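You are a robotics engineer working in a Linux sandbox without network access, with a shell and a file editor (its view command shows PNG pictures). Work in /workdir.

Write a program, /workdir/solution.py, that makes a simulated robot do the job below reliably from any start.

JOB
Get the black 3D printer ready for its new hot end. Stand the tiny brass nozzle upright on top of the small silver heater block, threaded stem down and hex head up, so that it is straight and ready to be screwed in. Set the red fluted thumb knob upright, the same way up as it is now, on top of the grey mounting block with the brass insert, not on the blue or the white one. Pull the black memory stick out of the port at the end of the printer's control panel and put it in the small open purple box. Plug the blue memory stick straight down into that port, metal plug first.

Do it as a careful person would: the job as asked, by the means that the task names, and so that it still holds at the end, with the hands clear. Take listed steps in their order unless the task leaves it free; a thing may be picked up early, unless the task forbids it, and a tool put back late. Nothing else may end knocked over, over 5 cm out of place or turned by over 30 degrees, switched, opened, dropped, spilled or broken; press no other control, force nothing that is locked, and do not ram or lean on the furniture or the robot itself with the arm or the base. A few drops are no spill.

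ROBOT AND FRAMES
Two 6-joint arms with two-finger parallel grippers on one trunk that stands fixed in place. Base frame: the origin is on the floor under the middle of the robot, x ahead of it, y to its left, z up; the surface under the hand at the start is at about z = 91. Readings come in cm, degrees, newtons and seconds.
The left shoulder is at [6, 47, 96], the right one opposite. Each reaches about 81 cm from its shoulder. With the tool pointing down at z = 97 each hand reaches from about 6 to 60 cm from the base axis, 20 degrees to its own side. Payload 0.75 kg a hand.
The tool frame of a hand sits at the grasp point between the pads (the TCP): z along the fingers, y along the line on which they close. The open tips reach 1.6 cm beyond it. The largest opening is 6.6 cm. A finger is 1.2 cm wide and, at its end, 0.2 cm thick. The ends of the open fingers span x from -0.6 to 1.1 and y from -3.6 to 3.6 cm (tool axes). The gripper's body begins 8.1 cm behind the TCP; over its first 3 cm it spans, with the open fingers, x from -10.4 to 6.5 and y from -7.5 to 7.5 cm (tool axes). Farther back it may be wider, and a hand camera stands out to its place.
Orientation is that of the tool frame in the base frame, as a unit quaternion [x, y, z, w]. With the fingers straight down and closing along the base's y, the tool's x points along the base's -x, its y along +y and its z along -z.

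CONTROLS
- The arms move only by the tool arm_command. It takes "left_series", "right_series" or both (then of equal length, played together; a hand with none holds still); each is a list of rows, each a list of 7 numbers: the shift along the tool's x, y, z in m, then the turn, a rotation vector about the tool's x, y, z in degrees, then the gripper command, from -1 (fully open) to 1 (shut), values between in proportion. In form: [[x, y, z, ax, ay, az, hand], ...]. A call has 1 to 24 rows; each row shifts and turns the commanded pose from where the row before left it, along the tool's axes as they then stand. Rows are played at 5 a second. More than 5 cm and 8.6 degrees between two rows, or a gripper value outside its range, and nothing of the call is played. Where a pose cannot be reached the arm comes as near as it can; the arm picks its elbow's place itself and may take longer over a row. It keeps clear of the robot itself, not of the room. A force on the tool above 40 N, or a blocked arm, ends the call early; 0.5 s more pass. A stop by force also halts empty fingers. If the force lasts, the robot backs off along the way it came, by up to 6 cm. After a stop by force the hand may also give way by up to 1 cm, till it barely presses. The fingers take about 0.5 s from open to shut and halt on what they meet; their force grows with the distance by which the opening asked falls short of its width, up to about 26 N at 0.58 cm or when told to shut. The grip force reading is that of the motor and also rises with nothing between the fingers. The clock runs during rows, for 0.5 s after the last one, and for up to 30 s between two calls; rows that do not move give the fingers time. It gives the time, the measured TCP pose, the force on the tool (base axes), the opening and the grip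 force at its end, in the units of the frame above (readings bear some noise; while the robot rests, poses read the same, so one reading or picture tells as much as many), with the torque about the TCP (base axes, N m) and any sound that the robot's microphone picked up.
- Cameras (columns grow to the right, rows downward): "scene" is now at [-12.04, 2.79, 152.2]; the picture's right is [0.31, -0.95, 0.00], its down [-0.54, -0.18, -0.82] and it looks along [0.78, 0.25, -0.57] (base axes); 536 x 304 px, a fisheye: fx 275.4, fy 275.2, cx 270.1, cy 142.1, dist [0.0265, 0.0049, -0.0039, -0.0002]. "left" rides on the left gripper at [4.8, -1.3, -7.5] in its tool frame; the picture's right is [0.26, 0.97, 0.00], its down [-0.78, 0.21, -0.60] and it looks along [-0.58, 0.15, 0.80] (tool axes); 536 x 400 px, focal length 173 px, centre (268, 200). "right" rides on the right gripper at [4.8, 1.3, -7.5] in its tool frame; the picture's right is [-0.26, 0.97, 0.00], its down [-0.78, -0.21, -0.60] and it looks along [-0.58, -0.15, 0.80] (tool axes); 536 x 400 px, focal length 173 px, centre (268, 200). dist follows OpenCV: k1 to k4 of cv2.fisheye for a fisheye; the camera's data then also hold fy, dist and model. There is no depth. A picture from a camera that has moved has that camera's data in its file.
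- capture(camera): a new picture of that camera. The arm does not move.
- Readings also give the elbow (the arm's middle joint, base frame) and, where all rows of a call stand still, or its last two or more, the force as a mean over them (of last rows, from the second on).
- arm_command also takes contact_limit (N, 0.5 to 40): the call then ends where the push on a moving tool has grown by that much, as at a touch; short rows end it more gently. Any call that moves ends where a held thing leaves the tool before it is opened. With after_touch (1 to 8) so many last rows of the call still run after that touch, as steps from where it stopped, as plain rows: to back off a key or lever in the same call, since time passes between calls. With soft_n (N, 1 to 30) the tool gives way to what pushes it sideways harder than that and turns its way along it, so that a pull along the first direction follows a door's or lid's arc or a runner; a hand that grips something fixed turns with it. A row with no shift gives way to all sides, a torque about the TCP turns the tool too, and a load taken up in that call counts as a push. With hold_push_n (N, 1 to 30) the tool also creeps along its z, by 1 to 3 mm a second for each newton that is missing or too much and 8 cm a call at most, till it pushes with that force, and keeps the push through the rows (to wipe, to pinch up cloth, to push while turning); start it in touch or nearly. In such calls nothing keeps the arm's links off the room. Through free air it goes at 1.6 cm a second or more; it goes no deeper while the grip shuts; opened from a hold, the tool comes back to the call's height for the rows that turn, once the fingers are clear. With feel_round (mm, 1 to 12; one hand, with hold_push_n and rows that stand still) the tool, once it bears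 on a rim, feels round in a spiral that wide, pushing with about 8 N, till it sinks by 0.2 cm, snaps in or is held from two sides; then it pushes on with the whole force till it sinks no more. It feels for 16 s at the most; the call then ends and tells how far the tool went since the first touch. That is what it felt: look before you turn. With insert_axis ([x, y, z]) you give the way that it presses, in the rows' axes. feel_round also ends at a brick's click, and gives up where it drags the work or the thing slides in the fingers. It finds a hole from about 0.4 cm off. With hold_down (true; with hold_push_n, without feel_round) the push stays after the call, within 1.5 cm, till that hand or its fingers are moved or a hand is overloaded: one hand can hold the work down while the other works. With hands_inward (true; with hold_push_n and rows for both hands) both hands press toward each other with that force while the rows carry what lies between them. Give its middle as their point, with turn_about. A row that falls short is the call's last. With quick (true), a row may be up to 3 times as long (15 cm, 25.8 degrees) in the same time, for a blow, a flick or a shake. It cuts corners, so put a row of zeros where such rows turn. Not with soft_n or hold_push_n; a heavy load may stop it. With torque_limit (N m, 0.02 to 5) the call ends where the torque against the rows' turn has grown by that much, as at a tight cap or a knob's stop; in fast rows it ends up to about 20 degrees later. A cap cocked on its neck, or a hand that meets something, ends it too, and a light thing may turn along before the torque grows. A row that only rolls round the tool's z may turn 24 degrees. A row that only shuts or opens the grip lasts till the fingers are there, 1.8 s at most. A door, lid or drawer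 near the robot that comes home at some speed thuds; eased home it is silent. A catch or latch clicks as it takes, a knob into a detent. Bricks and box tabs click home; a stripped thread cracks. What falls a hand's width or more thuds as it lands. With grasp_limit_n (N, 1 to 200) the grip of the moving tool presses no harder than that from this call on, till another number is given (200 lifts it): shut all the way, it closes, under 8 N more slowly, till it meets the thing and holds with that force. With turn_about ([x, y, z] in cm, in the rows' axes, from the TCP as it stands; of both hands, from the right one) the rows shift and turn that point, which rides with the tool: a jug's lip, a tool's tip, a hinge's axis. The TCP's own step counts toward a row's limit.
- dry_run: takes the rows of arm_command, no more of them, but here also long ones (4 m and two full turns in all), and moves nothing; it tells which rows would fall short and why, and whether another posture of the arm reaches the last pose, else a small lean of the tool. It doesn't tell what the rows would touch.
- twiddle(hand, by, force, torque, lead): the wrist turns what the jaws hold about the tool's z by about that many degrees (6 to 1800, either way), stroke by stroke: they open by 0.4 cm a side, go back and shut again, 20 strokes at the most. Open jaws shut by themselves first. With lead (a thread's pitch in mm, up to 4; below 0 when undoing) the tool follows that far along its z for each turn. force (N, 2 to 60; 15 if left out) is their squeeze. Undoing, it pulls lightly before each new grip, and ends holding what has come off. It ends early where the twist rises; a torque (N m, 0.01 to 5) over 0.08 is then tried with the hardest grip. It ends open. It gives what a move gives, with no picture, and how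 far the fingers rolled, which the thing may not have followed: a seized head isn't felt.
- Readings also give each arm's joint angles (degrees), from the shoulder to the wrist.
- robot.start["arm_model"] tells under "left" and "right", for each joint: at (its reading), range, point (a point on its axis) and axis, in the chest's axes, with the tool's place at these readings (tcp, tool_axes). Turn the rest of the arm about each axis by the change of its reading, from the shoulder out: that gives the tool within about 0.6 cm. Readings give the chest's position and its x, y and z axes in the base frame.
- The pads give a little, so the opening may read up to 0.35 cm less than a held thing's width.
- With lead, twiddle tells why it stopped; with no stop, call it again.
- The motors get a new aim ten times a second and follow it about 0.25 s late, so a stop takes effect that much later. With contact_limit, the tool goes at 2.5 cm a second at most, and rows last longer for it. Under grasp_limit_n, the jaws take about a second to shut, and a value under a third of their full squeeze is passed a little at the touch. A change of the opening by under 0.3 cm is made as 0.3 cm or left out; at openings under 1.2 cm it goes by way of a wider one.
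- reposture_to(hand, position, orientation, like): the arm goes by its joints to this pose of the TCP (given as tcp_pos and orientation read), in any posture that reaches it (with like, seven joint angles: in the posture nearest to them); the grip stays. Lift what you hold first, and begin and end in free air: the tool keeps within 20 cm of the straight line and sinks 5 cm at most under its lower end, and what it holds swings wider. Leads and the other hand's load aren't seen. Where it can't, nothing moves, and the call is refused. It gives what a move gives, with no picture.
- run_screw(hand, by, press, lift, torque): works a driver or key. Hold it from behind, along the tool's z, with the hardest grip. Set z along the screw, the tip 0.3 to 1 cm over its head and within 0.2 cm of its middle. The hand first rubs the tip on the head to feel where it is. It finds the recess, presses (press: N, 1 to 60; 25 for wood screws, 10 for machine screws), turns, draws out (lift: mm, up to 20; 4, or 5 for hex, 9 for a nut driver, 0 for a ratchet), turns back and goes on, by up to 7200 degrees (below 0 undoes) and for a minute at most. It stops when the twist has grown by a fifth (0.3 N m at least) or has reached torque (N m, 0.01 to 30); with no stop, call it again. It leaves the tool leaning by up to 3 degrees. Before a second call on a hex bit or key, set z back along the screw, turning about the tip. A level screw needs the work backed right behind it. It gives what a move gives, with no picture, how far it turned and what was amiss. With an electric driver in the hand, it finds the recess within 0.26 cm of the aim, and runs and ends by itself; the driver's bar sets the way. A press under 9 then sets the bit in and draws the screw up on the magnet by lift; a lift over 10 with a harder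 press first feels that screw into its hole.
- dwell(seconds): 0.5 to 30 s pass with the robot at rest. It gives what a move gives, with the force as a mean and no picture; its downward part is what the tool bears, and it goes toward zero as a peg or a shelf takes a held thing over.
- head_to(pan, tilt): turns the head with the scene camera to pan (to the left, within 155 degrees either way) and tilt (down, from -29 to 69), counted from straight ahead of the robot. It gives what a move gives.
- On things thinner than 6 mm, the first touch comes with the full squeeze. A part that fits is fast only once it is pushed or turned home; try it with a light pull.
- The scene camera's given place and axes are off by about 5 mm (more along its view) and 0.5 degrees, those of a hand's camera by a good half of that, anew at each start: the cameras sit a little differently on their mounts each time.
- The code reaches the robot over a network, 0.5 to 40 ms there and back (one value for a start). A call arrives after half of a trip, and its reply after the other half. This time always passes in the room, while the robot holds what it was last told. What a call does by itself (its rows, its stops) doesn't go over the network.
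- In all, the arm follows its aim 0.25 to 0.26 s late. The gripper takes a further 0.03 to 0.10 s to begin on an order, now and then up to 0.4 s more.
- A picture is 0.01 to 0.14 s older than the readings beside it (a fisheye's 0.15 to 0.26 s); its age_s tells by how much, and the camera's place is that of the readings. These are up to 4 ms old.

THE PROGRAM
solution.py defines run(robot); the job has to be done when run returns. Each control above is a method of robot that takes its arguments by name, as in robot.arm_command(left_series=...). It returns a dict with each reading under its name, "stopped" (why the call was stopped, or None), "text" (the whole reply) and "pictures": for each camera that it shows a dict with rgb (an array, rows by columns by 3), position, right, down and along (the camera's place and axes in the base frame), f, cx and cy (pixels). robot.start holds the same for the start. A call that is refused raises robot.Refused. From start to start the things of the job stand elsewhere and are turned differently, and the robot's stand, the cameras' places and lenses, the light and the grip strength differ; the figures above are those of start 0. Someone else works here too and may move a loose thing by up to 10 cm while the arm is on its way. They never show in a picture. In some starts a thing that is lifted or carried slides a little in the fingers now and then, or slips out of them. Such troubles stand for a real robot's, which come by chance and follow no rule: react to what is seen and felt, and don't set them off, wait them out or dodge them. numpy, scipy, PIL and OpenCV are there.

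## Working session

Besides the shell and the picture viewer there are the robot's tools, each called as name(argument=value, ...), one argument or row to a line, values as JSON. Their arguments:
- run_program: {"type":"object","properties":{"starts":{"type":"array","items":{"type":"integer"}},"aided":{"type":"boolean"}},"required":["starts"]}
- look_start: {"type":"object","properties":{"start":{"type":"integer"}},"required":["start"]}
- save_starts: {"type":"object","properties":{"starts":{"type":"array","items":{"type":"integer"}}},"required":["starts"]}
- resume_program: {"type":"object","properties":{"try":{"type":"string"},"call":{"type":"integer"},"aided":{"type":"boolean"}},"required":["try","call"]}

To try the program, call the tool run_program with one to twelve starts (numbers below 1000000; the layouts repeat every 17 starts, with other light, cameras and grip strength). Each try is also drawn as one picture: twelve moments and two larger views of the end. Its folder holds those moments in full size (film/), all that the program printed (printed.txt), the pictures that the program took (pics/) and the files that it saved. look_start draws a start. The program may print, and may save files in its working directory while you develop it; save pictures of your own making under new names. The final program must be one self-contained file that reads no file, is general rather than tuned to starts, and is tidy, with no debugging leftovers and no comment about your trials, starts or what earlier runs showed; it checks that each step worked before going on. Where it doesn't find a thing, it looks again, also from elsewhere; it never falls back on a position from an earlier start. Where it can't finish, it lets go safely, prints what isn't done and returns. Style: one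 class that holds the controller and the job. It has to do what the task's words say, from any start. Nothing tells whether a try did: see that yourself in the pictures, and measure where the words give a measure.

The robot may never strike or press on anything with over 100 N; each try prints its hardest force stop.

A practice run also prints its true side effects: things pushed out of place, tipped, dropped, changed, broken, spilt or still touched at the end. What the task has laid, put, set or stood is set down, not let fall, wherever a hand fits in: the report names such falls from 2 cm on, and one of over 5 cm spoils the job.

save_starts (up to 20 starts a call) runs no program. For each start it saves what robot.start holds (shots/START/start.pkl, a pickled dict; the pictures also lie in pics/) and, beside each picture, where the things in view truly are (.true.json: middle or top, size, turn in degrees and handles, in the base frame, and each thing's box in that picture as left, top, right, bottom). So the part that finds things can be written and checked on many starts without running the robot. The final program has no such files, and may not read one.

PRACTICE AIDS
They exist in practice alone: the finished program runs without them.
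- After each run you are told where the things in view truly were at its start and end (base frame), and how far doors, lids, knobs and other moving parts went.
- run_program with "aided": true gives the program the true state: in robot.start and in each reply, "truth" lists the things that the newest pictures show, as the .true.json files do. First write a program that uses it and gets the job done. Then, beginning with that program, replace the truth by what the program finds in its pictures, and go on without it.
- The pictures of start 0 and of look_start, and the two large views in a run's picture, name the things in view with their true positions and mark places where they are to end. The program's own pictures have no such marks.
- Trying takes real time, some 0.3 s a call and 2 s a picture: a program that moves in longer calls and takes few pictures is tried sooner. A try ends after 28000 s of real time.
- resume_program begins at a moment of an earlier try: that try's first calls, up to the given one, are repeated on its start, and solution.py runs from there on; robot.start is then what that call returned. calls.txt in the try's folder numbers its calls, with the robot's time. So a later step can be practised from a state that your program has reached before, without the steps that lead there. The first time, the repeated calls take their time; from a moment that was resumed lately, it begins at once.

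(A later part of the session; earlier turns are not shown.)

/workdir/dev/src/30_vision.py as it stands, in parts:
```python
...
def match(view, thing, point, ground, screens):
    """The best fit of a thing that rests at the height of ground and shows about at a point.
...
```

```bash
cd /workdir; cat dev/src/70_handle.py dev/src/40_reach.py
```

```text
    # ------------------------------------------------------------ finding, planning, taking and putting

    def find(self, thing):
        """Make sure where a thing lies: look closely where it seems to be, then all over the bench."""
        if thing.merit >= SURE:
            return
        examined = []
        for wanted in self.search(thing):
            while thing.spot and wanted < thing.merit < SURE and len(examined) < 15:
                place, middle = thing.spot, apply(thing.spot.pose, thing.centre)
                looks = sum(norm(middle - point) < 2.5 for point in examined)
                if looks >= 3 and thing.merit > 0.6:
                    thing.merit = SURE
                elif looks < 3:
                    examined.append(middle)
                    self.view_from(middle, self.arms.values(), 8, (0, 50, -50)[looks])
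                if thing.merit < SURE and (looks >= 3 or not thing.spot):
                    thing.refuted.append(place.pose[:3, 3])
                    self.forget(thing)
            if thing.merit >= SURE:
                return
        raise LookupError(f"the {thing.name} is nowhere to be seen")

    def search(self, thing):
        """Look from one place after another. Yields the merit from which a find is worth a closer look."""
        yield 0.48
        if thing.last_place is not None:
            for yaw in (0, 45):
                self.view_from(thing.last_place, self.arms.values(), 15, yaw)
                yield 0.55
        for arm in self.arms.values():
            self.park(arm)
        self.look("scene")
        yield 0.55
        places = ((1, 4), (-9, 8), (12, 10), (-8, 26), (10, 28), (-10, -8))
        for yaw, (x, y), arm in itertools.product((0, 45, -45), places, self.arms.values()):
            self.view_from(apply(self.things["printer"].spot.pose, (x, y, 1)), [arm], 14, yaw)
            yield 0.55 if yaw == 0 else 0.4

    def plan(self, thing, pose, grips, goals, arms):
        """The easiest arm, grip and goal for taking a thing from a pose to one of the goals, if any."""
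        grips, obstacles, plans = fitting(grips, pose), self.bodies(thing.name), []
        tools = pose @ grips.poses
        shunned = sum(4 * np.exp(-norm((tools - failed)[:, :3, :3].reshape(-1, 9)) ** 2) for failed in thing.failed_grips)
        for arm in arms:
            taking = grips.cost + shunned + ease(arm, tools, grips.width + GAP, obstacles)
            live = np.flatnonzero(np.isfinite(taking))
            taking = taking[live] + 0.004 * sweep(arm.joints, above(arm, tools[live], HOVER))
            way = self.best_goal(arm, select(choices(grips.poses, 0.0, grips.width), live), taking, goals, obstacles)
            if way:
                plans.append(SimpleNamespace(arm=arm, thing=thing, **vars(way)))
        return min(plans, key=lambda plan: plan.cost, default=None)

    @staticmethod
    def best_goal(arm, grips, spent, goals, obstacles):
        """The cheapest pair of a grip and a goal. The likeliest are tried first."""
        tools = (goals.poses[:, None] @ grips.poses).reshape(-1, 4, 4)
        known = (goals.cost[:, None] + spent).ravel()
        hopes, best = known + effort(arm, readings_for(arm, tools)), None
        order = np.argsort(hopes)[:min(np.isfinite(hopes).sum(), 4000)]
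        for first in range(0, len(order), 100):
            batch = order[first:first + 100]
            if best and best.cost < hopes[batch[0]] + 0.2:
                break
            goal, grip = np.divmod(batch, len(spent))
            costs = known[batch] + ease(arm, tools[batch], grips.width[grip] + GAP, obstacles)
            k = costs.argmin()
            if costs[k] < (best.cost if best else np.inf):
                best = SimpleNamespace(cost=costs[k], grip=grips.poses[grip[k]], width=grips.width[grip[k]],
                                       goal=goals.poses[goal[k]])
        return best

    def free_places(self):
        """Frames on the bench with nothing around them, the most open and central first."""
        printer = self.things["printer"].spot.pose
        points = self.grid[::8, ::8].reshape(-1, 3)
        leeway = np.minimum(0.25 * cv2.distanceTransform(self.bare.astype(np.uint8), cv2.DIST_L2, 3)[::8, ::8].ravel(),
                            distance(self.bodies(), points + Z) - 1)
        far = np.max([norm(points - arm.shoulder) for arm in self.arms.values()], 0)
        costs = np.where((leeway > 1.5) & (apply(invert(printer), points)[:, 0] > -13),
                         far / 4 + np.maximum(4 - leeway, 0), np.inf)
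        places = []
        while np.isfinite(costs).any() and len(places) < 8:
            places.append(shift(*points[costs.argmin()]))
            costs[norm(points - places[-1][:3, 3]) < 5] = np.inf
        return places

    def plan_relay(self, thing, grips, goals, arms):
        """A plan to put a thing down elsewhere on the bench, from where it can go on to its goals."""
        pose, plans = thing.spot.pose, []
        standing = abs(pose[2, 2]) > 0.7 and "stick" not in thing.name
        for place in self.free_places():
            for yaws in [range(0, 360, 15)] if standing else [[yaw] for yaw in range(0, 360, 45)]:
                stops = choices(place @ turn("z", np.array(yaws) * DEG) @ grounded(thing, pose))
                onward = self.plan(thing, stops.poses[0], grips, goals, arms)
                first = onward and self.plan(thing, pose, grips_of(thing.name), stops, self.arms.values())
                if first:
                    first.cost, first.stops = first.cost + onward.cost + 3, stops
                    plans.append(first)
            if len(plans) >= 4:
                break
        return min(plans, key=lambda plan: plan.cost, default=None)

    def fetch(self, thing, grips, goals, arms):
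        """Take a thing into a hand that can bring it to its goals; goals() tells where they now are."""
        watched = None
        for _ in range(8):
            self.find(thing)
            plan = self.plan(thing, thing.spot.pose, grips, goals(), arms)
            relay = self.plan_relay(thing, grips, goals(), arms) if not plan or plan.cost > 9 else None
            plan = min(filter(None, (plan, relay)), key=lambda plan: plan.cost, default=None)
            if not plan:
                raise LookupError(f"the {thing.name} cannot be reached")
            arm, place, pose = plan.arm, thing.spot, thing.spot.pose
            self.open_to(arm, plan.width + GAP)
            self.travel(arm, above(arm, pose @ plan.grip, HOVER))
            view = self.look(arm.hand)
            if thing.spot is not place or norm(pose_error(pose, place.pose)[:3]) > 1:
                continue
            if thing.seen is not view and watched is None:
                watched, thing.merit = place, 0.5
                continue
            if "stick" not in thing.name and abs(pose[2, 2]) > 0.7:
                plan.grip = invert(place.pose) @ frame(pose[:3, :3], place.pose[:3, 3]) @ plan.grip
            self.follow(arm, [above(arm, place.pose @ plan.grip, LIFT)], 1.2)
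            self.look(arm.hand)
            if thing.spot is not place:
                self.rise(arm, place.pose @ plan.grip)
                continue
            tool = place.pose @ plan.grip
            self.close_in(arm, tool)
            self.grasp(arm, thing, place.pose, plan.grip, plan.width)
            self.rise(arm, tool)
            if plan is not relay:
                return arm
            self.put(arm, None, relay.stops)
        raise RuntimeError(f"the {thing.name} could not be taken")

    def close_in(self, arm, tool):
        """Come down to a tool pose, unless something is in the way."""
        blocked = self.settle(arm, tool)
        for short in (0.25, 0, 0):
            depth = self.height_over(arm, tool) - short
            if not blocked and depth > 0.12:
                blocked = self.sink(arm, depth) < depth - 0.5

    def grasp(self, arm, thing, pose, grip, width):
        """Close in on a thing at a pose, shut the fingers and check what they hold."""
        tool = pose @ grip
        blocked = norm(apply(self.tool(arm), PAD) - apply(tool, PAD)) > 0.45
        if not blocked:
            self.open_to(arm, 0)
        if blocked or abs(arm.width - width + 0.1) > 0.35:
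            thing.failed_grips.append(tool)
            thing.merit = min(thing.merit, 0.5)
            self.open_to(arm, width + GAP)
            self.glide(arm, tool @ shift(z=-5))
            raise RuntimeError(f"the fingers missed the {thing.name}")
        slid = pose_error(invert(grip), invert(self.tool(arm)) @ pose) * (1, 0, 1, 0, 1, 0)
        arm.load = SimpleNamespace(thing=thing, pose=nudge(invert(grip), slid), width=width,
                                   rest=grounded(thing, pose), seen=None)
        thing.spot = None

    def rise(self, arm, tool):
        """Leave a place the way the hand came."""
        lift = max(LIFT - self.height_over(arm, tool), 0.5)
        if self.follow(arm, [raised(arm, arm.joints, lift), above(arm, tool, HOVER)], 1.2):
            raise RuntimeError("the hand is held back")

    def way_to(self, arm, goals):
        """The easiest goal for an arm's load, as it is held."""
        load = arm.load
        way = self.best_goal(arm, choices(invert(load.pose)[None], 0.0, load.width), np.zeros(1), goals,
                             self.bodies(load.thing.name))
        if not way:
            raise RuntimeError(f"the {load.thing.name} cannot be brought to its place as it is held")
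        return way

    def hover(self, arm, target, goals):
        """Carry the load over the easiest of its goals, which lie in the frame of a target if one is given.

        Returns that goal.
        """
        load, watched = arm.load, False
        for _ in range(6):
            if target:
                self.find(target)
            place = target and target.spot
            base = place.pose if target else np.eye(4)
            way = self.way_to(arm, on(base, goals))
            self.travel(arm, above(arm, way.goal @ way.grip, HOVER))
            view = self.look(arm.hand)
            if target and target.spot is place and target.seen is not view and not watched and target.name != "printer":
                watched, target.merit = True, 0.5
            elif not target or target.spot is place and norm(pose_error(way.grip, invert(load.pose))[3:]) < 10 * DEG:
                return shift(*place.pose[:3, 3] - base[:3, 3]) @ way.goal if target else way.goal
        raise RuntimeError(f"the {target.name} does not stay in place")

    def put(self, arm, target, goals):
        """Set the load down at one of its goals, let go and look at it."""
        load, goal = arm.load, self.hover(arm, target, goals)
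        place, base = target and target.spot, target and target.spot.pose
        self.follow(arm, [above(arm, goal @ invert(load.pose), LIFT)], 1.2)
        self.look(arm.hand)
        if target and target.spot is not place:
            self.rise(arm, goal @ invert(load.pose))
            return self.put(arm, target, goals)
        if target:
            goal = shift(*place.pose[:3, 3] - base[:3, 3]) @ goal
        tool = goal @ invert(load.pose)
        self.settle(arm, tool)
        self.lower(arm, tool)
        self.let_go(arm)
        self.rise(arm, self.tool(arm))
        return self.look(arm.hand)

    def lower(self, arm, tool):
        """Come down on a tool pose until the load bears."""
        self.sink(arm, self.height_over(arm, tool) - 0.1)
        for _ in range(5):
            if self.sink(arm, 0.2) < 0.07:
                break

    def let_go(self, arm):
        load, arm.load = arm.load, None
        thing, pose = load.thing, self.tool(arm) @ load.pose
        self.open_to(arm, load.width + GAP)
        thing.spot, thing.merit = spot(pose, (0.3, 0.3, 0.15), (4, 4, 20)), 0.5
        thing.last_place, thing.tumbled, thing.refuted, thing.failed_grips = apply(pose, thing.centre), True, [], []

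    def unload(self):
        """Put whatever a hand still holds down on the bare bench."""
        for arm in self.arms.values():
            if arm.load:
                thing, headings = arm.load.thing, np.arange(0, 360, 30)
                rests = (laid(thing, 0, headings) if "stick" in thing.name
                         else choices(turn("z", headings * DEG) @ arm.load.rest))
                places = np.array(self.free_places())
                self.put(arm, None, choices((places[:, None] @ rests.poses).reshape(-1, 4, 4),
                                            np.add.outer(0.3 * np.arange(len(places)), rests.cost).ravel()))
# ---------------------------------------------------------------- reach, room and grips

PAD = np.array((0.36, 0.0, 1.6))                             # middle of the fingers' ends, in the tool frame
SLACK = np.array((0.12, 1.15, 0.25, 0.15, 0.15, 0.15)) * DEG  # half the band in which friction holds a joint
DROOP = np.array((0, 0.95, 0.0, 0, 0, 0)) * DEG              # middle of that band
HOVER = 7.0                                                  # how far off the hand looks before it closes in
LIFT = 2.5                                                   # how much of that way is straight up
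GAP = 1.1                                                    # how much wider than a thing the fingers open


def make_arm(start, hand):
    arm = arm_geometry(start, hand)
    arm.errors, arm.palm = arm_errors(), palm_shape(hand)
    arm.finger_points, arm.palm_points = scatter(fingers_shape(0.0)[::2], 0.55), scatter(arm.palm, 1.6)
    arm.play, arm.grip, arm.load = np.zeros(6), -1.0, None
    arm.home = np.array((-np.sign(arm.shoulder[1]) * 15, -28, 106, 0, 100, 0)) * DEG
    return arm


def arm_shape(arm):
    """The hand and the two long links as they stand."""
    frames = true_frames(arm, arm.joints)
    links = [moved([solid(block((-4.5, 4.5), (-4.5, 4.5), (-3, length + 3)))], frames[i])[0]
             for i, length in ((1, arm.upper), (2, arm.fore))]
    return moved(fingers_shape(round(arm.width, 2)) + arm.palm, frames[-1]) + links


def room(arm, joints, widths, obstacles, floor=None):
    """The least room to spare (cm) around an arm, for each of a stack of postures.

    With a floor, the arm's load counts too, and all of it has to stay above that height.
    """
    frames = true_frames(arm, joints)
    finger = arm.finger_points + np.reshape(widths, (-1, 1, 1)) / 2 * Y
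    parts = [(apply(frames[-1], points), 0.1 + 0.05 * (PAD[2] - points[..., 2]))
             for points in (finger, finger * (1, -1, 1), arm.palm_points)]
    for i, skip in ((1, 5), (2, 1)):
        parts.append((np.linspace(frames[i][:, :3, 3], frames[i + 1][:, :3, 3], 11, axis=1)[:, skip:], 5.0))
    if arm.load and floor:
        parts.append((apply(frames[-1] @ arm.load.pose, arm.load.thing.body[0].points), 0.3))
    spare = [(distance(obstacles, points.reshape(-1, 3), 7.5 if np.ndim(wanted) == 0 else 3.5)
              .reshape(points.shape[:2]) - wanted).min(1) for points, wanted in parts]
    if floor:
        spare += [points[..., 2].min(1) - floor for points, _ in parts]
    return np.min(spare, 0)


def effort(arm, joints):
    """How awkward postures are for an arm; inf where they are impossible."""
    _, _, elbow, forearm, wrist, roll = np.moveaxis(joints, -1, 0) / DEG
    poses, corners = true_frames(arm, joints)[-1], np.vstack([part.points for part in arm.palm])
    lowest = (poses[..., 2, :3] @ corners.T).min(-1) + poses[..., 2, 3] - BENCH
    with np.errstate(invalid="ignore"):
        fine = (((joints > arm.limits[:, 0] + 5 * DEG) & (joints < arm.limits[:, 1] - 5 * DEG)).all(-1)
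                & (elbow > 17) & (wrist > 14) & (lowest > 0.7))
    cost = ((np.maximum(55 - elbow, 0) / 25) ** 2 + (np.maximum(35 - wrist, 0) / 15) ** 2 + (forearm / 70) ** 2
            + (roll / 130) ** 2 + (np.maximum(2.5 - lowest, 0) / 1.2) ** 2)
    return np.where(fine, cost, np.inf)


def sweep(joints, others):
    """About how far (cm) the hand swings between postures."""
    return (np.abs(np.subtract(others, joints)) * (60, 60, 40, 20, 22, 10)).sum(-1)


def radius_of(arm, joints):
    return norm((forward(arm, joints)[..., :3, 3] - arm.shoulder)[..., :2])


def raised(arm, joints, height):
    """Readings with the hand lifted by the shoulder alone, which near the bench is straight up."""
    return joints - np.multiply.outer(height / radius_of(arm, joints), (0, 1, 0, 0, 0, 0))


def above(arm, poses, height):
    """Readings on the way to or from tool poses: straight up at first, then back so that the camera sees the place."""
    if height <= LIFT:
        return raised(arm, readings_for(arm, poses), height)
    lifted = poses.copy()
    lifted[..., :3, 3] += LIFT * Z + (height - LIFT) * unit(Z - poses[..., :3, 2] - 0.6 * poses[..., :3, 0])
    return readings_for(arm, lifted)


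def ease(arm, poses, widths, obstacles):
    """What it costs an arm to work at each tool pose, and to come and go there; inf where it cannot."""
    cost, tightest = effort(arm, readings_for(arm, poses)), np.ones(len(poses))
    for height in (0, LIFT / 2, LIFT, (LIFT + HOVER) / 2, HOVER):
        joints = above(arm, poses, height)
        live = np.isfinite(cost + effort(arm, joints))
        if live.any():
            tightest[live] = np.minimum(tightest[live], room(arm, joints[live], widths[live], obstacles))
        cost[~live | (tightest < -0.15)] = np.inf
    return cost + 3 * (1 - tightest) ** 2


def pinch(points, yaws, leans, depth):
    """Tool poses that close about points, from every yaw and lean (degrees), with the tips depth beyond them."""
    poses = (turn("z", np.array(yaws)[:, None] * DEG) @ turn("y", (180 - np.array(leans)) * DEG)
             @ shift(*depth * Z - PAD)).reshape(-1, 4, 4)
    return np.concatenate([shift(*point) @ poses for point in points])


def choices(poses, cost=0.0, width=0.0):
    """A stack of poses, each with a cost and, for grips, the width held."""
    return SimpleNamespace(poses=poses, cost=cost + np.zeros(len(poses)), width=width + np.zeros(len(poses)))


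def grips_of(name):
    """The ways to hold a thing, as tool poses in its frame."""
    if name == "nozzle":
        poses = pinch([(0, 0, 1.35)], range(0, 360, 10), range(-140, 141, 7), 0.55)
        corner = (1 - np.cos(6 * np.arctan2(poses[:, 1, 1], poses[:, 0, 1]) + np.pi)) / 2
        cost = 0.3 * corner + (np.arcsin(poses[:, 2, 0]) / DEG + 20) ** 2 / 40 ** 2
        shy = poses @ shift(z=-0.15)
        shy[:, :3, 3] -= 0.22 * np.sign(poses[:, 2, :1]) * poses[:, :3, 0]
        return choices(np.concatenate([poses, shy]), np.r_[cost, cost + 0.4], 0.85)
    if name == "knob":
        poses = pinch([(0, 0, 0.55)], range(0, 360, 15), range(-56, 57, 7), 0.35)
        return choices(poses, (np.arcsin(poses[:, 2, 0]) / DEG + 10) ** 2 / 45 ** 2, 4.0)
    along = (4.2,) if name == "black stick" else (1.7, 2.0, 3.2)
    poses = pinch([(0, 0, z) for z in along], range(0, 360, 90), range(-180, 180, 6), 0.9)
    return choices(poses, 0.0, np.where(np.abs(poses[:, 0, 1]) > 0.5, 1.8, 0.9))


def tail_grips():
    """The ways to push or pull a stick: by its wide faces, from behind."""
    poses = pinch([(0, 0, 3.9)], (0, 180), range(-36, 37, 6), 0.6)
    return choices(poses, (np.arcsin(poses[:, 2, 0]) / DEG + 15) ** 2 / 25 ** 2, 0.9)


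def sharing(grips, arm, other, grip):
    """Those of an arm's grips that leave room for another arm to take the thing by a grip."""
    fingers = [solid(np.vstack([shut.points, wide.points])) for shut, wide in zip(fingers_shape(0.8), fingers_shape(4.4))]
    finger = arm.finger_points + grips.width[:, None, None] / 2 * Y
    points = np.concatenate([finger, finger * (1, -1, 1), np.tile(arm.palm_points, (len(finger), 1, 1))], 1)
    gaps = distance(moved(fingers + other.palm, grip), apply(grips.poses, points).reshape(-1, 3))
    spare = (gaps.reshape(len(points), -1) - 0.2 * (PAD[2] - points[..., 2])).min(1)
    return select(choices(grips.poses, grips.cost + 25 * np.maximum(0.6 - spare, 0) ** 2, grips.width), spare > 0.1)


def fitting(grips, pose):
    """The grips that close level and from above on a thing at a pose, raised clear of the bench."""
    tools = pose @ grips.poses
    tips = apply(tools, PAD + np.outer((-0.5, 0.5), X))[..., 2].min(1)
    tools[:, 2, 3] += np.maximum(BENCH + 0.18 - tips, 0)
    return select(choices(invert(pose) @ tools, grips.cost, grips.width),
                  (np.abs(tools[:, 2, 1]) < 0.1) & (tools[:, 2, 2] < -0.5))


def upright(height):
    """Goals for a thing that is to stand on the middle of another, turned any way."""
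    return choices(shift(z=height) @ turn("z", np.arange(0, 360, 10) * DEG))


def laid(thing, height, headings):
    """Goals for a stick that is to be laid down plug first, the flatter the better."""
    poses, costs = [], []
    for slope, roll in itertools.product(range(0, 61, 6), range(0, 360, 90)):
        pose = turn("y", (90 - slope) * DEG) @ turn("z", roll * DEG)
        pose = shift(-2.55, 0, height - apply(pose, thing.body[0].points)[:, 2].min()) @ pose
        poses.append(turn("z", np.array(headings) * DEG) @ pose)
        costs += [(slope / 22) ** 2] * len(headings)
    return choices(np.concatenate(poses), np.array(costs))


def grounded(thing, pose):
    """A thing's pose, shifted so that it rests at the origin."""
    return shift(*-pose[:2, 3], -apply(pose, thing.body[0].points)[:, 2].min()) @ pose


def on(pose, goals):
    """Goals given in a frame, in the base frame."""
    return choices(pose @ goals.poses, goals.cost)
```

```bash
cd /workdir; dev/build.sh dev; cat dev/build.sh dev/hooks.py dev/debug.py
```

```text
1858 lines
#!/bin/bash
# build.sh            -> final solution.py ; build.sh dev [experiment.py] -> with logging
cd /workdir
python3 - "$@" <<'P'
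import glob,sys
fs=sorted(glob.glob('dev/src/*.py')); out=''
for f in fs:
    t=open(f).read(); n=int(f.split('/')[-1][:2])
    out+=t+('\n' if n==0 else '\n\n' if n<50 else '')
if len(sys.argv)>1:
    d=open('dev/debug.py').read()
    import os
    h=open('dev/hooks.py').read() if os.path.exists('dev/hooks.py') else ''
    out+=d.replace('#HOOKS',h+(open(sys.argv[2]).read() if len(sys.argv)>2 else ''))
open('solution.py','w').write(out); compile(out,'solution.py','exec'); print(len(out.split('\n')),'lines')
P
def tpose(n):
    t = TRUTH.get(n)
    return '%s c%s tilt %s yaw %s z%s' % (n, t['centre'], t.get('tilt'), t.get('yaw'), t.get('foot_top_z')) if t else n + ' ?'
def _st(s, a): return 'tip %s F %s w %.2f' % (apply(s.tool(a), PAD), a.force, a.width)
wrap('plan', lambda s, p, th, pose, *a: p and (not th.spot or pose is th.spot.pose) and say('plan', th.name, p.arm.hand, '%.1f' % p.cost, 'z', (pose @ p.grip)[:3, 2], 'xz %.1f' % (pose @ p.grip)[2, 0], '->', (p.goal @ p.grip)[:3, 2]))
wrap('settle', lambda s, r, a, g, *x, **k: say('settled', pose_error(s.tool(a) @ shift(*PAD), g @ shift(*PAD)) * [1, 1, 1, 57, 57, 57], _st(s, a)))
wrap('glide', lambda s, r, a, g, *x, **k: say('glided', pose_error(s.tool(a) @ shift(*PAD), g @ shift(*PAD)) * [1, 1, 1, 57, 57, 57], _st(s, a), r or ''))
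wrap('travel', lambda s, r, a, q: say('travelled', a.hand, (a.joints - q) / DEG))
wrap('open_to', lambda s, r, a, w: say('open %.2f' % w, _st(s, a)))
def _pre(s, v, l): l.before = l.pose
def _post(s, r, v, l):
    P = v.tool @ l.pose; t = TRUTH.get(l.thing.name)
    say('load', l.seen and 'sup %.2f strain %.0f' % (l.seen.support, l.seen.strain), 'slid', pose_error(l.before, l.pose) * [1, 1, 1, 57, 57, 57], 'err', terr(l.thing, P), 'tilt %.1f' % (np.arccos(P[2, 2]) / DEG), t and t.get('tilt'))
wrap('sight_load_', _post, _pre)
wrap('find', None, lambda s, th: th.merit < SURE and say('find', th.name, '%.2f' % th.merit))
wrap('sink', lambda s, r, a, d, **k: say('sank %.2f of %.2f' % (r, d), _st(s, a), LOG[-1][2].get(a.hand + '_mean force')))
_sl = Job.sight_load
def _sl2(s, v, l): _pre(s, v, l); _sl(v, l); _post(s, None, v, l)
Job.sight_load = _sl2

def _sticks(s, *a, **k): say('   truth:', tpose('black stick') if s.things['black stick'].merit < 1 else tpose('blue stick'))
wrap('leave_in_port', _sticks)
wrap('sight_port', lambda s, r, v: say('port', r is not None and ((r[:3, 3] - TRUTH.get('printer', {}).get('top', 0)), (r - s.seat())[:3, 3])))
wrap('sight_plugged', lambda s, r, v, t: say('plugged at', pose_error(s.seat(), r) * [1, 1, 1, 57, 57, 57], tpose(t.name)))
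wrap('lower', lambda s, r, a, t: say('   lowered', tpose(a.load.thing.name)))
for _n in ('stands', 'stowed', 'plugged'): wrap(_n, lambda s, r, t, _n=_n: say('==', _n, t.name, r, tpose(t.name)))
for _n in ('stand', 'stow', 'plug', 'hand_over', 'insert', 'pull'): wrap(_n, None, lambda s, *a, _n=_n: say('====', _n))
_print = print
def print(*a, **k):
    if 'file' not in k: say('PRINT', *a); sys.exc_info()[0] and say(traceback.format_exc()[-700:])
    _print(*a, **k)
import sys


# ======== DEV ONLY ========
import pickle, time, traceback
np.set_printoptions(linewidth=200, suppress=True, precision=2)
TN = {'brass nozzle':'nozzle','heater block':'heater','red fluted knob':'knob','grey mounting block':'grey block','purple project box':'box','blue memory stick':'blue stick','black memory stick':'black stick','printer one stick port':'printer'}
LOG = []; TRUTH = {}; TXT = open('log.txt', 'w')
def say(*a):
    print('[%d]' % len(LOG), *a, file=TXT); TXT.flush()
class Spy:
    def __init__(s, r): s.r = r; s.start = r.start; s.Refused = r.Refused; s.t = 0; s.clock = 0; s.tr(r.start)
    def tr(s, r):
        for t in r.get('truth', []):
            if t['name'] in TN: TRUTH[TN[t['name']]] = t
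    def __getattr__(s, n):
        def f(**k):
            t = time.time(); r = getattr(s.r, n)(**k); s.t += time.time() - t; s.tr(r); s.clock = r.get('clock', s.clock)
            LOG.append((n, k, r))
            if r.get('stopped') or 'reach' in r.get('text', '') and n != 'dry_run': say('STOP', r['stopped'], r['text'][:160].split('\n')[0])
            return r
        return f
def terr(th, pose=None):
    t = TRUTH.get(th.name)
    if not t or (pose is None and not th.spot): return ''
    P = th.spot.pose if pose is None else pose
    if th.name == 'printer': return str((P[:2, 3] - t['top'][:2]).round(2))
    return str((apply(P, (0, 0, {'nozzle': 1., 'knob': 1., 'grey block': 1., 'heater': .55, 'box': 1.3}.get(th.name, 2.6))) - t['centre']).round(2))
def wrap(name, after=None, before=None):
    f = getattr(Job, name, None)
    if f is None: return
    def g(self, *a, **k):
        if before: before(self, *a, **k)
        r = f(self, *a, **k)
        if after: after(self, r, *a, **k)
        return r
    setattr(Job, name, g)
wrap('study', lambda s, v, *a: say('view', v.camera, 'F' * any(p is None for p, _ in v.sightings), ' '.join('%s%s%.2f%s' % (t.name[:4], '*' if t.seen is v else '-', t.merit, terr(t) if t.seen is v else '') for t in s.things.values() if t.spot)))
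STATE = []
wrap('study', lambda s, v, *a: hasattr(v, 'arm') and STATE.append(dict(call=len(LOG), camera=v.camera, pose=v.pose, tool=getattr(v, 'tool', None), screens=v.screens, width=v.arm and v.arm.width, truth=dict(TRUTH),
     load=v.arm and v.arm.load and (v.arm.load.thing.name, v.arm.load.pose), things={n: t.spot.pose for n, t in s.things.items() if t.spot})))
#HOOKS
def run(robot):
    spy = Spy(robot); t = time.time(); c = time.process_time(); job = Job(spy)
    try:
        (globals().get('experiment') or Job.run)(job)
    except Exception:
        traceback.print_exc(); say(traceback.format_exc())
    finally:
        print('calls %d pics %d clock %.0f real %.0f cpu %.0f' % (len(LOG), len(job.views), spy.clock, time.time() - t, time.process_time() - c))
        for h, a in job.arms.items(): say(h, 'zero', a.errors.zero.value / DEG, 'base', a.errors.base.value * [1, 1, 1, 57, 57, 57], 'mount', a.errors.mount.value * [1, 1, 1, 57, 57, 57])
        say('final', ' '.join('%s %.2f %s' % (t.name, t.merit, terr(t)) for t in job.things.values()))
        for _, _, r in LOG:
            for p in r.get('pictures', {}).values(): p['rgb'] = cv2.imencode('.png', p['rgb'])[1]
        pickle.dump((robot.start, LOG), open('log.pkl', 'wb')); pickle.dump(STATE, open('state.pkl', 'wb'))
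```

run_program(
  starts=[8,0,5],
  aided=true,
)

```text
start 8: the program ran to its end; ended at 344 s after 197 calls; force stops 0; side effects: none; picture: runs/012_start8/film.png
truly, at the start (base frame, cm): brass nozzle middle [38.4, 2.4, 92.0], turned 74.0 degrees; heater block middle [50.1, 13.0, 91.5], turned 78.0 degrees; red fluted knob middle [35.3, 25.4, 92.0], turned 14.0 degrees; grey mounting block middle [55.0, 10.5, 92.0], turned 92.0 degrees; black memory stick middle [46.0, -9.6, 99.1], turned -180.0 degrees; purple project box middle [39.2, -5.4, 92.3], turned -178.0 degrees; blue memory stick middle [45.4, 22.1, 91.4], turned 70.0 degrees; printer one stick port top [46.0, -9.6, 96.5], turned 180.0 degrees; printer one back right levelling wheel middle [48.2, -50.7, 98.0], turned to 0.0 degrees (shut -180.0, open 180.0); printer two power button middle [18.3, -72.1, 102.8], slid to -0.0 (shut 0.0, open 0.2); printer one front right levelling wheel middle [48.2, -25.3, 98.0], turned to 0.0 degrees (shut -180.0, open 180.0); printer one print head middle [61.1, -36.9, 122.7], slid to 0.0 (shut -13.0, open 14.0); printer one bed middle [61.0, -38.0, 100.1], slid to 0.0 (shut -9.0, open 7.0); printer one gantry middle [67.9, -39.0, 123.1], slid to 16.0 (shut 0.0, open 36.0); blank memory stick middle [58.0, 42.0, 93.6], turned 90.0 degrees
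truly, at the end (base frame, cm): brass nozzle middle [50.0, 13.0, 93.1], turned 78.0 degrees; heater block middle [50.1, 13.0, 91.5], turned 78.0 degrees; red fluted knob middle [55.1, 10.4, 94.0], turned -23.0 degrees; grey mounting block middle [55.0, 10.5, 92.0], turned 92.0 degrees; black memory stick middle [39.5, -5.5, 92.3], turned -1.0 degrees; purple project box middle [39.2, -5.4, 92.3], turned -178.0 degrees; blue memory stick middle [46.1, -9.6, 99.3], turned -180.0 degrees; printer one stick port top [46.0, -9.6, 96.5], turned 180.0 degrees; printer two power button middle [18.3, -72.1, 102.8], slid to -0.0 (shut 0.0, open 0.2); printer one back right levelling wheel middle [48.2, -50.7, 98.0], turned to 0.0 degrees (shut -180.0, open 180.0); printer one front right levelling wheel middle [48.2, -25.3, 98.0], turned to 0.0 degrees (shut -180.0, open 180.0); printer two mode dial middle [3.5, -72.7, 104.0], turned to -0.0 degrees (shut 0.0, open 240.0); printer two start button middle [-2.0, -72.6, 103.2], slid to -0.0 (shut 0.0, open 0.2); blank memory stick middle [58.0, 42.0, 93.6], turned 90.0 degrees; printer two stop button middle [-6.0, -71.8, 102.6], slid to -0.0 (shut 0.0, open 0.2); printer one bed middle [61.0, -38.0, 100.1], slid to 0.0 (shut -9.0, open 7.0)
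truly, parts that move: printer one back right levelling wheel turns from -180 (shut) to 180 (open) degrees: 0 at the start, 0 to 0 on the way, 0 at the end; printer two power button slides from 0 (shut) to 2 (open) mm: -0 at the start, -0 to -0 on the way, -0 at the end; printer one front right levelling wheel turns from -180 (shut) to 180 (open) degrees: 0 at the start, 0 to 0 on the way, 0 at the end; printer one print head slides from -130 (shut) to 140 (open) mm: 0 at the start, 0 to 0 on the way, 0 at the end; printer one bed slides from -90 (shut) to 70 (open) mm: 0 at the start, 0 to 0 on the way, 0 at the end; printer one gantry slides from 0 (shut) to 360 (open) mm: 160 at the start, 160 to 160 on the way, 160 at the end; printer two mode dial turns from 0 (shut) to 240 (open) degrees: -0 at the start, -0 to -0 on the way, -0 at the end; printer two start button slides from 0 (shut) to 2 (open) mm: -0 at the start, -0 to -0 on the way, -0 at the end
The printer is ready.
calls 197 pics 56 clock 344 real 485 cpu 36

start 0: the program ran to its end; ended at 585 s after 311 calls; force stops 4, the hardest at 40 N; side effects: none; picture: runs/012_start0/film.png
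truly, at the start (base frame, cm): brass nozzle middle [47.7, -7.4, 92.0], turned -176.0 degrees; heater block middle [46.8, 13.8, 91.5], turned 157.0 degrees; red fluted knob middle [42.8, 5.7, 92.0], turned -165.0 degrees; grey mounting block middle [54.8, 23.9, 92.0], turned -87.0 degrees; black memory stick middle [46.0, -9.6, 99.1], turned -180.0 degrees; purple project box middle [32.8, 1.3, 92.3], turned -17.0 degrees; blue memory stick middle [45.4, 22.1, 91.4], turned 70.0 degrees; printer one stick port top [46.0, -9.6, 96.5], turned 180.0 degrees; printer one back right levelling wheel middle [48.2, -50.7, 98.0], turned to 0.0 degrees (shut -180.0, open 180.0); printer two power button middle [18.3, -72.1, 102.8], slid to -0.0 (shut 0.0, open 0.2); printer one print head middle [61.1, -36.9, 122.7], slid to 0.0 (shut -13.0, open 14.0); printer one front right levelling wheel middle [48.2, -25.3, 98.0], turned to 0.0 degrees (shut -180.0, open 180.0); printer one bed middle [61.0, -38.0, 100.1], slid to 0.0 (shut -9.0, open 7.0); printer one gantry middle [67.9, -39.0, 123.1], slid to 16.0 (shut 0.0, open 36.0); blank memory stick middle [58.0, 42.0, 93.6], turned 90.0 degrees
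truly, at the end (base frame, cm): brass nozzle middle [46.9, 13.8, 93.1], turned 154.0 degrees; heater block middle [46.8, 13.8, 91.5], turned 157.0 degrees; red fluted knob middle [54.8, 24.0, 94.0], turned 168.0 degrees; grey mounting block middle [54.8, 23.9, 92.0], turned -87.0 degrees; black memory stick middle [33.1, 1.3, 92.3], turned -19.0 degrees; purple project box middle [32.8, 1.3, 92.3], turned -17.0 degrees; blue memory stick middle [46.0, -9.5, 99.1], turned -178.0 degrees; printer one stick port top [46.0, -9.6, 96.5], turned 180.0 degrees; printer two power button middle [18.3, -72.1, 102.8], slid to -0.0 (shut 0.0, open 0.2); printer one back right levelling wheel middle [48.2, -50.7, 98.0], turned to 0.0 degrees (shut -180.0, open 180.0); printer one front right levelling wheel middle [48.2, -25.3, 98.0], turned to 0.0 degrees (shut -180.0, open 180.0); printer two mode dial middle [3.5, -72.7, 104.0], turned to -0.0 degrees (shut 0.0, open 240.0); printer two start button middle [-2.0, -72.6, 103.2], slid to -0.0 (shut 0.0, open 0.2); blank memory stick middle [58.0, 42.0, 93.6], turned 90.0 degrees; printer one bed middle [61.0, -38.0, 100.1], slid to 0.0 (shut -9.0, open 7.0); printer one print head middle [61.1, -36.9, 122.7], slid to 0.0 (shut -13.0, open 14.0)
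truly, parts that move: printer one back right levelling wheel turns from -180 (shut) to 180 (open) degrees: 0 at the start, 0 to 0 on the way, 0 at the end; printer two power button slides from 0 (shut) to 2 (open) mm: -0 at the start, -0 to -0 on the way, -0 at the end; printer one print head slides from -130 (shut) to 140 (open) mm: 0 at the start, 0 to 0 on the way, 0 at the end; printer one front right levelling wheel turns from -180 (shut) to 180 (open) degrees: 0 at the start, 0 to 0 on the way, 0 at the end; printer one bed slides from -90 (shut) to 70 (open) mm: 0 at the start, 0 to 0 on the way, 0 at the end; printer one gantry slides from 0 (shut) to 360 (open) mm: 160 at the start, 160 to 160 on the way, 160 at the end; printer two mode dial turns from 0 (shut) to 240 (open) degrees: -0 at the start, -0 to -0 on the way, -0 at the end; printer two start button slides from 0 (shut) to 2 (open) mm: -0 at the start, -0 to -0 on the way, -0 at the end
Trouble: the fingers missed the nozzle.
Trouble: the fingers missed the nozzle.
Trouble: the fingers missed the nozzle.
Trouble: the fingers missed the nozzle.
Trouble: the fingers missed the nozzle.
The printer is ready.
calls 311 pics 79 clock 585 real 811 cpu 125

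start 5: the program ran to its end; ended at 1816 s after 1217 calls; force stops 3, the hardest at 40 N; side effects: none; picture: runs/012_start5/film.png
truly, at the start (base frame, cm): brass nozzle middle [36.0, -14.8, 92.0], turned -170.0 degrees; heater block middle [65.9, -27.0, 91.5], turned -36.0 degrees; red fluted knob middle [40.5, -5.3, 92.0], turned 122.0 degrees; grey mounting block middle [64.0, -11.1, 92.0], turned -99.0 degrees; black memory stick middle [51.0, -34.6, 99.1], turned -180.0 degrees; purple project box middle [39.4, -34.7, 92.3], turned 54.0 degrees; blue memory stick middle [50.4, -2.9, 91.4], turned 70.0 degrees; printer one stick port top [51.0, -34.6, 96.5], turned -180.0 degrees; printer one front right levelling wheel middle [53.2, -50.3, 98.0], turned to 0.0 degrees (shut -180.0, open 180.0); orange gearbox gear middle [63.0, 50.0, 91.6], turned 90.0 degrees; blue gearbox gear middle [63.0, 58.0, 91.6], turned 90.0 degrees
truly, at the end (base frame, cm): brass nozzle middle [66.2, -27.0, 93.1], turned 136.0 degrees; heater block middle [65.9, -27.0, 91.5], turned -36.0 degrees; red fluted knob middle [64.0, -11.1, 94.0], turned 141.0 degrees; grey mounting block middle [64.0, -11.1, 92.0], turned -99.0 degrees; black memory stick middle [39.2, -34.9, 92.3], turned -130.0 degrees; purple project box middle [39.4, -34.7, 92.3], turned 54.0 degrees; blue memory stick middle [51.1, -34.6, 99.2], turned 0.0 degrees; printer one stick port top [51.0, -34.6, 96.5], turned -180.0 degrees; printer one front right levelling wheel middle [53.2, -50.3, 98.0], turned to 0.0 degrees (shut -180.0, open 180.0); printer one stop button middle [58.5, -31.3, 94.1], slid to -0.0 (shut 0.0, open 0.2); printer one start button middle [62.5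, -32.1, 94.7], slid to -0.0 (shut 0.0, open 0.2)
truly, parts that move: printer one front right levelling wheel turns from -180 (shut) to 180 (open) degrees: 0 at the start, 0 to 0 on the way, 0 at the end; printer one mode dial turns from 0 (shut) to 240 (open) degrees: -0 at the start, -0 to -0 on the way, -0 at the end; printer one bed slides from -90 (shut) to 70 (open) mm: 0 at the start, 0 to 0 on the way, 0 at the end; printer one front left levelling wheel turns from -180 (shut) to 180 (open) degrees: 0 at the start, 0 to 0 on the way, 0 at the end; printer one print head slides from -130 (shut) to 140 (open) mm: 0 at the start, 0 to 0 on the way, 0 at the end; printer one stop button slides from 0 (shut) to 2 (open) mm: -0 at the start, -0 to -0 on the way, -0 at the end; printer one start button slides from 0 (shut) to 2 (open) mm: -0 at the start, -0 to -0 on the way, -0 at the end; printer one power button slides from 0 (shut) to 2 (open) mm: -0 at the start, -0 to -0 on the way, -0 at the end
Trouble: the plug does not go into the port.
Trouble: the plug does not go into the port.
Trouble: the fingers missed the blue stick.
Trouble: the plug does not go into the port.
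Trouble: the plug does not go into the port.
Trouble: the arm cannot withdraw.
Trouble: the nozzle cannot be reached.
Trouble: the fingers missed the blue stick.
Trouble: the fingers missed the blue stick.
Trouble: the hand is held back.
Trouble: the plug does not go into the port.
Trouble: the fingers missed the blue stick.
Not done: stand the nozzle on the heater block; plug the blue stick in.
calls 1217 pics 282 clock 1816 real 2738 cpu 232
```

```bash
cd /workdir
cat > dev/lg.sh <<'E'
#!/bin/bash
# lg.sh RUN FROM TO
awk -v a=${2:-0} -v b=${3:-99999} '{ if (match($0,/^\[[0-9]+\]/)) n=substr($0,2,RLENGTH-2)+0; if (n>=a && n<=b) print }' /workdir/runs/$1/log.txt | sed -E 's/ (knob|box|grey|nozz|heat|blac|blue)-[0-9.]+//g; s/ +/ /g; s/\[ /[/g; s/ \]/]/g' | cut -c1-${W:-190} | grep -v "travelled\|\] open"
E
chmod +x dev/lg.sh; grep -n "==\|PRINT\|STOP" runs/012_start5/log.txt | cut -c1-170 | head -90
```

```text
18:[17] == stands nozzle False nozzle c[36.0, -14.8, 92.0] tilt 0 yaw -170.0 z[91.0, 93.0]
19:[17] ==== stand
39:[40] == stands nozzle True nozzle c[66.2, -27.0, 93.1] tilt 0 yaw 136.0 z[92.1, 94.1]
40:[40] == stands knob False knob c[40.5, -5.3, 92.0] tilt 0 yaw 122.0 z[91.0, 93.0]
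41:[40] ==== stand
63:[65] == stands knob True knob c[64.0, -11.1, 94.0] tilt 0 yaw 141.0 z[93.0, 95.0]
64:[65] == stowed black stick False black stick c[51.0, -34.6, 99.1] tilt 0 yaw -180.0 z[96.5, 101.7]
65:[65] ==== stow
74:[73] ==== pull
90:[90] == stowed black stick True black stick c[39.2, -34.9, 92.3] tilt 90 yaw -130.0 z[91.4, 93.2]
91:[90] == plugged blue stick False blue stick c[50.4, -2.9, 91.4] tilt 90 yaw 70.0 z[91.0, 91.9]
92:[90] ==== plug
102:[101] ==== hand_over
121:[123] ==== insert
132:[135] ==== pull
146:[149] ==== pull
160:[161] ==== pull
174:[175] ==== pull
188:[190] ==== pull
202:[202] ==== pull
216:[215] ==== pull
220:[219] PRINT Trouble: the plug does not go into the port.
235:[219] ==== plug
236:[219] ==== insert
247:[230] ==== pull
261:[243] ==== pull
275:[254] ==== pull
289:[266] ==== pull
303:[279] ==== pull
317:[292] ==== pull
331:[307] ==== pull
335:[311] PRINT Trouble: the plug does not go into the port.
361:[322] == plugged blue stick False blue stick c[40.6, 0.1, 91.9] tilt 90 yaw -3.0 z[91.0, 92.8]
362:[322] ==== plug
401:[353] STOP None clock: 501.8
403:[355] STOP None clock: 502.7
404:[356] STOP None clock: 503.4
405:[357] STOP None clock: 504.1
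406:[358] STOP None clock: 504.8
407:[359] STOP None clock: 505.5
413:[365] STOP None clock: 516.2
415:[365] PRINT Trouble: the fingers missed the blue stick.
431:[365] == plugged blue stick False blue stick c[38.6, 4.4, 91.9] tilt 90 yaw 42.0 z[91.0, 92.8]
432:[365] ==== plug
445:[381] ==== hand_over
463:[397] ==== insert
474:[405] ==== pull
488:[417] ==== pull
502:[429] ==== pull
516:[441] ==== pull
530:[453] ==== pull
544:[464] ==== pull
570:[484] == plugged blue stick False blue stick c[51.0, -34.5, 99.1] tilt 1 yaw -1.0 z[96.5, 101.7]
571:[484] ==== plug
580:[495] ==== pull
584:[499] ==== insert
595:[508] ==== pull
609:[521] ==== pull
623:[536] ==== pull
637:[548] ==== pull
651:[560] ==== pull
666:[573] ==== pull
681:[588] ==== pull
685:[592] PRINT Trouble: the plug does not go into the port.
700:[592] ==== plug
701:[592] ==== insert
712:[601] ==== pull
726:[613] ==== pull
741:[628] ==== pull
756:[642] ==== pull
770:[657] ==== pull
785:[672] ==== pull
799:[687] ==== pull
803:[691] PRINT Trouble: the plug does not go into the port.
829:[704] == plugged blue stick False blue stick c[40.8, 0.0, 91.9] tilt 90 yaw -173.0 z[91.0, 92.8]
841:[717] STOP stopped in row 3 (left hand): the force on the tool passed its limit at 40 N (the readings are from after the stop); the commanded pose is now the measured
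842:[717] PRINT Trouble: the arm cannot withdraw.
861:[717] ==== stand
872:[727] PRINT Trouble: the nozzle cannot be reached.
888:[727] == stands knob True knob c[64.0, -11.1, 94.0] tilt 0 yaw 141.0 z[93.0, 95.0]
891:[729] == stowed black stick True black stick c[39.2, -34.9, 92.3] tilt 90 yaw -130.0 z[91.4, 93.2]
892:[729] == plugged blue stick False blue stick c[40.8, 0.0, 91.9] tilt 90 yaw -173.0 z[91.0, 92.8]
893:[729] ==== plug
925:[758] STOP None clock: 1090.1
927:[760] STOP None clock: 1091.1
928:[761] STOP None clock: 1091.8
929:[762] STOP None clock: 1092.6
930:[763] STOP None clock: 1093.3
931:[764] STOP None clock: 1094.0
933:[765] STOP None clock: 1095.3
```

```bash
cd /workdir; dev/lg.sh 012_start8 130 200
```

```text
[131] load sup 0.70 strain 3 slid [0.06 -0.05 0.06 -0.08 -0.38 -0.14] err [0.14 0.25 -0.09] tilt 64.4 65
[131] view left prin-0.91 box*0.98[0.25 0.29 0.04]
[132] view right prin-0.91 blue*0.91[0.19 0.29 0.05]
[134] load sup 0.71 strain 0 slid [0. -0. 0.01 -0.08 -0.24 -0.04] err [0.13 0.23 -0.07] tilt 64.1 65
[134] view left prin-0.91 box*0.98[0.23 0.27 0.04]
[135] view right prin-0.91 blue*0.91[0.18 0.3 0.02]
[138] settled [0.06 0.04 -0.86 -0.14 0.17 -0.1] tip [35.24 16.37 105.95] F [-4.2 -15.9 -3.3] w 4.39
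[139] sank 0.47 of 0.61 tip [35.26 16.38 105.48] F [-4.2 -14.9 -2.] w 4.39 None
[140] sank 0.28 of 0.40 tip [35.27 16.48 105.2] F [0.2 -3.6 3.8] w 4.39 None
[143] glided [0.27 0.31 -0.02 0.01 -0.06 0.21] tip [39.68 19.83 108.09] F [-19.5 6.4 -6.6] w 3.57 
[145] ==== insert
[148] load sup 0.56 strain 1 slid [-0.02 -0.05 -0. 0.23 -0.27 -0.13] err [0.11 0.2 0.02] tilt 0.6 1
[148] view right prin*0.91[0.28 0.29] knob*0.92[0.16 0.27 -0.02] grey*0.75[0.19 0.34 -0.01]
[150] load sup 0.59 strain 1 slid [-0.03 0.05 0.02 -0.08 -0.51 0.16] err [0.1 0.29 0.06] tilt 3.3 3
[150] view right prin*0.91[0.28 0.29] knob*0.92[0.16 0.27 -0.02] grey*0.75[0.2 0.34 -0.01] nozz*0.99[0.17 0.31 -0.]
[150] port (array([0.2 , 0.25, -0.01]), array([-0.08, -0.04, 0.]))
[155] settled [0.05 0.1 -0.4 -0.01 0.42 -0.26] tip [46.52 -9.46 101.17] F [-8.8 -11.1 -2.] w 0.78
[156] sank 0.31 of 1.00 tip [46.71 -9.42 100.86] F [2. 3.4 8.4] w 0.78 None
[157] load sup 0.63 strain 1 slid [-0.01 -0.03 0.01 0.08 -0.36 -0.06] err [0.15 0.25 0.07] tilt 1.0 0
[157] view right prin*0.91[0.29 0.29] knob*0.92[0.16 0.28 -0.02] grey*0.76[0.19 0.34 -0.01]
[157] ==== pull
[158] sank -0.52 of -0.80 tip [46.58 -9.5 101.38] F [11.9 15. 2.] w 0.78 None
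[159] sank -0.86 of -0.80 tip [46.53 -9.59 102.24] F [13.7 19.7 5.2] w 0.78 None
[160] sank -0.76 of -0.80 tip [46.44 -9.69 103.] F [8.9 12.5 0.1] w 0.78 None
[163] load sup 0.59 strain 1 slid [-0.02 0.02 -0.01 0.16 -0.14 -0.01] err [0.11 0.31 0.08] tilt 0.5 1
[163] view right prin*0.91[0.29 0.29] knob*0.92[0.16 0.28 -0.02] grey*0.76[0.19 0.35 -0.01]
[165] load sup 0.59 strain 0 slid [0.02 0.01 -0.01 -0.02 0.17 -0.] err [0.13 0.21 0.08] tilt 2.9 3
[165] view right prin*0.91[0.29 0.29] knob*0.92[0.16 0.28 -0.02] grey*0.76[0.2 0.35 -0.01] nozz*0.99[0.17 0.31 -0.01] heat*0.76[0.15 0.33 0.06]
[165] port (array([0.2 , 0.24, -0.01]), array([-0.09, -0.05, 0.]))
[167] settled [0.1 0.07 -0.68 -0.42 0.41 -0.05] tip [46.41 -9.43 101.45] F [1.3 1.4 3.2] w 0.78
[168] sank 0.60 of 1.28 tip [46.44 -9.45 100.84] F [-0.6 1. 9.7] w 0.78 None
[169] load sup 0.60 strain 1 slid [0.03 -0.03 -0.01 -0.06 0.16 -0.] err [0.14 0.22 0.06] tilt 0.3 1
[169] view right prin-0.91 knob*0.92[0.16 0.28 -0.02] grey*0.76[0.2 0.35 -0.01]
[169] ==== pull
[170] sank -0.41 of -0.80 tip [46.29 -9.52 101.24] F [12.8 17.1 2.8] w 0.78 None
[171] sank -0.35 of -0.80 tip [46.24 -9.6 101.6] F [2.4 2.9 -6.4] w 0.78 None
[172] sank -0.95 of -0.80 tip [46.23 -9.66 102.55] F [6. 7.5 -2.6] w 0.78 None
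[175] load sup 0.59 strain 1 slid [-0.02 0.02 -0.02 0.09 -0.1 0.05] err [0.1 0.28 0.08] tilt 0.4 1
[175] view right prin*0.91[0.29 0.29] knob*0.92[0.16 0.28 -0.02] grey*0.76[0.2 0.35 -0.01]
[177] load sup 0.59 strain 0 slid [0.01 0.01 0.02 -0.03 -0.21 0.07] err [0.02 0.22 0.09] tilt 3.4 3
[177] view right prin*0.91[0.3 0.29] knob*0.92[0.17 0.28 -0.02] grey*0.76[0.2 0.35 -0.01]
[177] port (array([0.2 , 0.23, -0.01]), array([-0.1 , -0.06, 0.]))
[179] settled [0.04 0.04 -0.6 -0.61 0.58 -0.12] tip [46.51 -9.4 101.36] F [-3.1 -5.5 1.4] w 0.78
[180] sank 0.96 of 1.20 tip [46.52 -9.33 100.39] F [-10.4 -15.7 -3.1] w 0.78 None
[181] sank 0.27 of 0.54 tip [46.59 -9.31 100.12] F [-6. -8.5 4.7] w 0.78 None
[182] sank 0.01 of 0.20 tip [46.59 -9.3 100.11] F [0. -0.2 8.5] w 0.78 None
[182] lowered blue stick c[46.1, -9.6, 99.4] tilt 2 yaw -180.0 z[96.7, 102.0]
[183] load sup 0.52 strain 0 slid [0.01 -0.01 -0.03 0.03 0.21 0.11] err [0.07 0.29 0.06] tilt 0.7 2
[183] view right prin-0.91 knob*0.92[0.17 0.28 -0.02] grey*0.77[0.2 0.35 -0.01]
[185] truth: blue stick c[46.1, -9.6, 99.3] tilt 2 yaw -180.0 z[96.7, 102.0]
[188] view right prin*0.91[0.3 0.29] knob*0.92[0.17 0.28 -0.02] grey*0.77[0.2 0.35 -0.01]
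[188] port False
[188] plugged at [-0.06 -0.06 0.03 0.32 2.9 -3.13] blue stick c[46.1, -9.6, 99.3] tilt 2 yaw -180.0 z[96.7, 102.0]
[188] == plugged blue stick True blue stick c[46.1, -9.6, 99.3] tilt 2 yaw -180.0 z[96.7, 102.0]
[188] find nozzle 0.50
[190] view left F prin-0.91 knob*0.97[0.17 0.28 -0.03] box*0.98[0.22 0.24 0.03] grey*0.77[0.2 0.34 -0.01] nozz*0.95[0.16 0.31 -0.01] heat*0.76[0.15 0.33 0.06]
[190] == stands nozzle True nozzle c[50.0, 13.0, 93.1] tilt 0 yaw 78.0 z[92.1, 94.1]
[190] == stands knob True knob c[55.1, 10.4, 94.0] tilt 0 yaw -23.0 z[93.0, 95.0]
[192] view right prin-0.91 knob*0.97[0.16 0.29 -0.03] box*0.98[0.21 0.24 0.03] grey*0.77[0.19 0.35 -0.01] nozz*0.95[0.16 0.31 -0.01] heat*0.76[0.14 0.33 0.06]
[192] == stowed black stick True black stick c[39.5, -5.5, 92.3] tilt 90 yaw -1.0 z[91.4, 93.2]
[195] view right prin*0.91[0.29 0.28] knob*0.97[0.16 0.29 -0.03] grey*0.77[0.19 0.35 -0.01]
[195] port False
[195] plugged at [-0.05 -0.05 0.03 0.4 2.86 -3.34] blue stick c[46.1, -9.6, 99.3] tilt 2 yaw -180.0 z[96.7, 102.0]
[195] == plugged blue stick True blue stick c[46.1, -9.6, 99.3] tilt 2 yaw -180.0 z[96.7, 102.0]
[197] PRINT The printer is ready.
[197] PRINT calls 197 pics 56 clock 344 real 485 cpu 36
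[197] left zero [0.2 0.48 0.69 -0.2 -1.63 -0.19] base [-0.2 0.17 0.28 0.12 -0.68 0.02] mount [-0.2 0.24 0.11 -0.26 0.34 -0.15]
[197] right zero [-1.69 -0.5 0.24 6.58 -1.3 0.11] base [-0.06 -0.47 0.04 0.27 0.37 -0.15] mount [0.07 -0.13 0.35 0.31 0.05 0.01]
[197] final printer 0.91 [0.29 0.28] knob 0.50 [0.16 0.29 -0.03] box 0.98 [0.21 0.24 0.03] blue stick 0.50 grey block 0.77 [0.19 0.35 -0.01] nozzle 0.50 [0.16 0.31 -0.01] heater 0.76 [0.14 0
```

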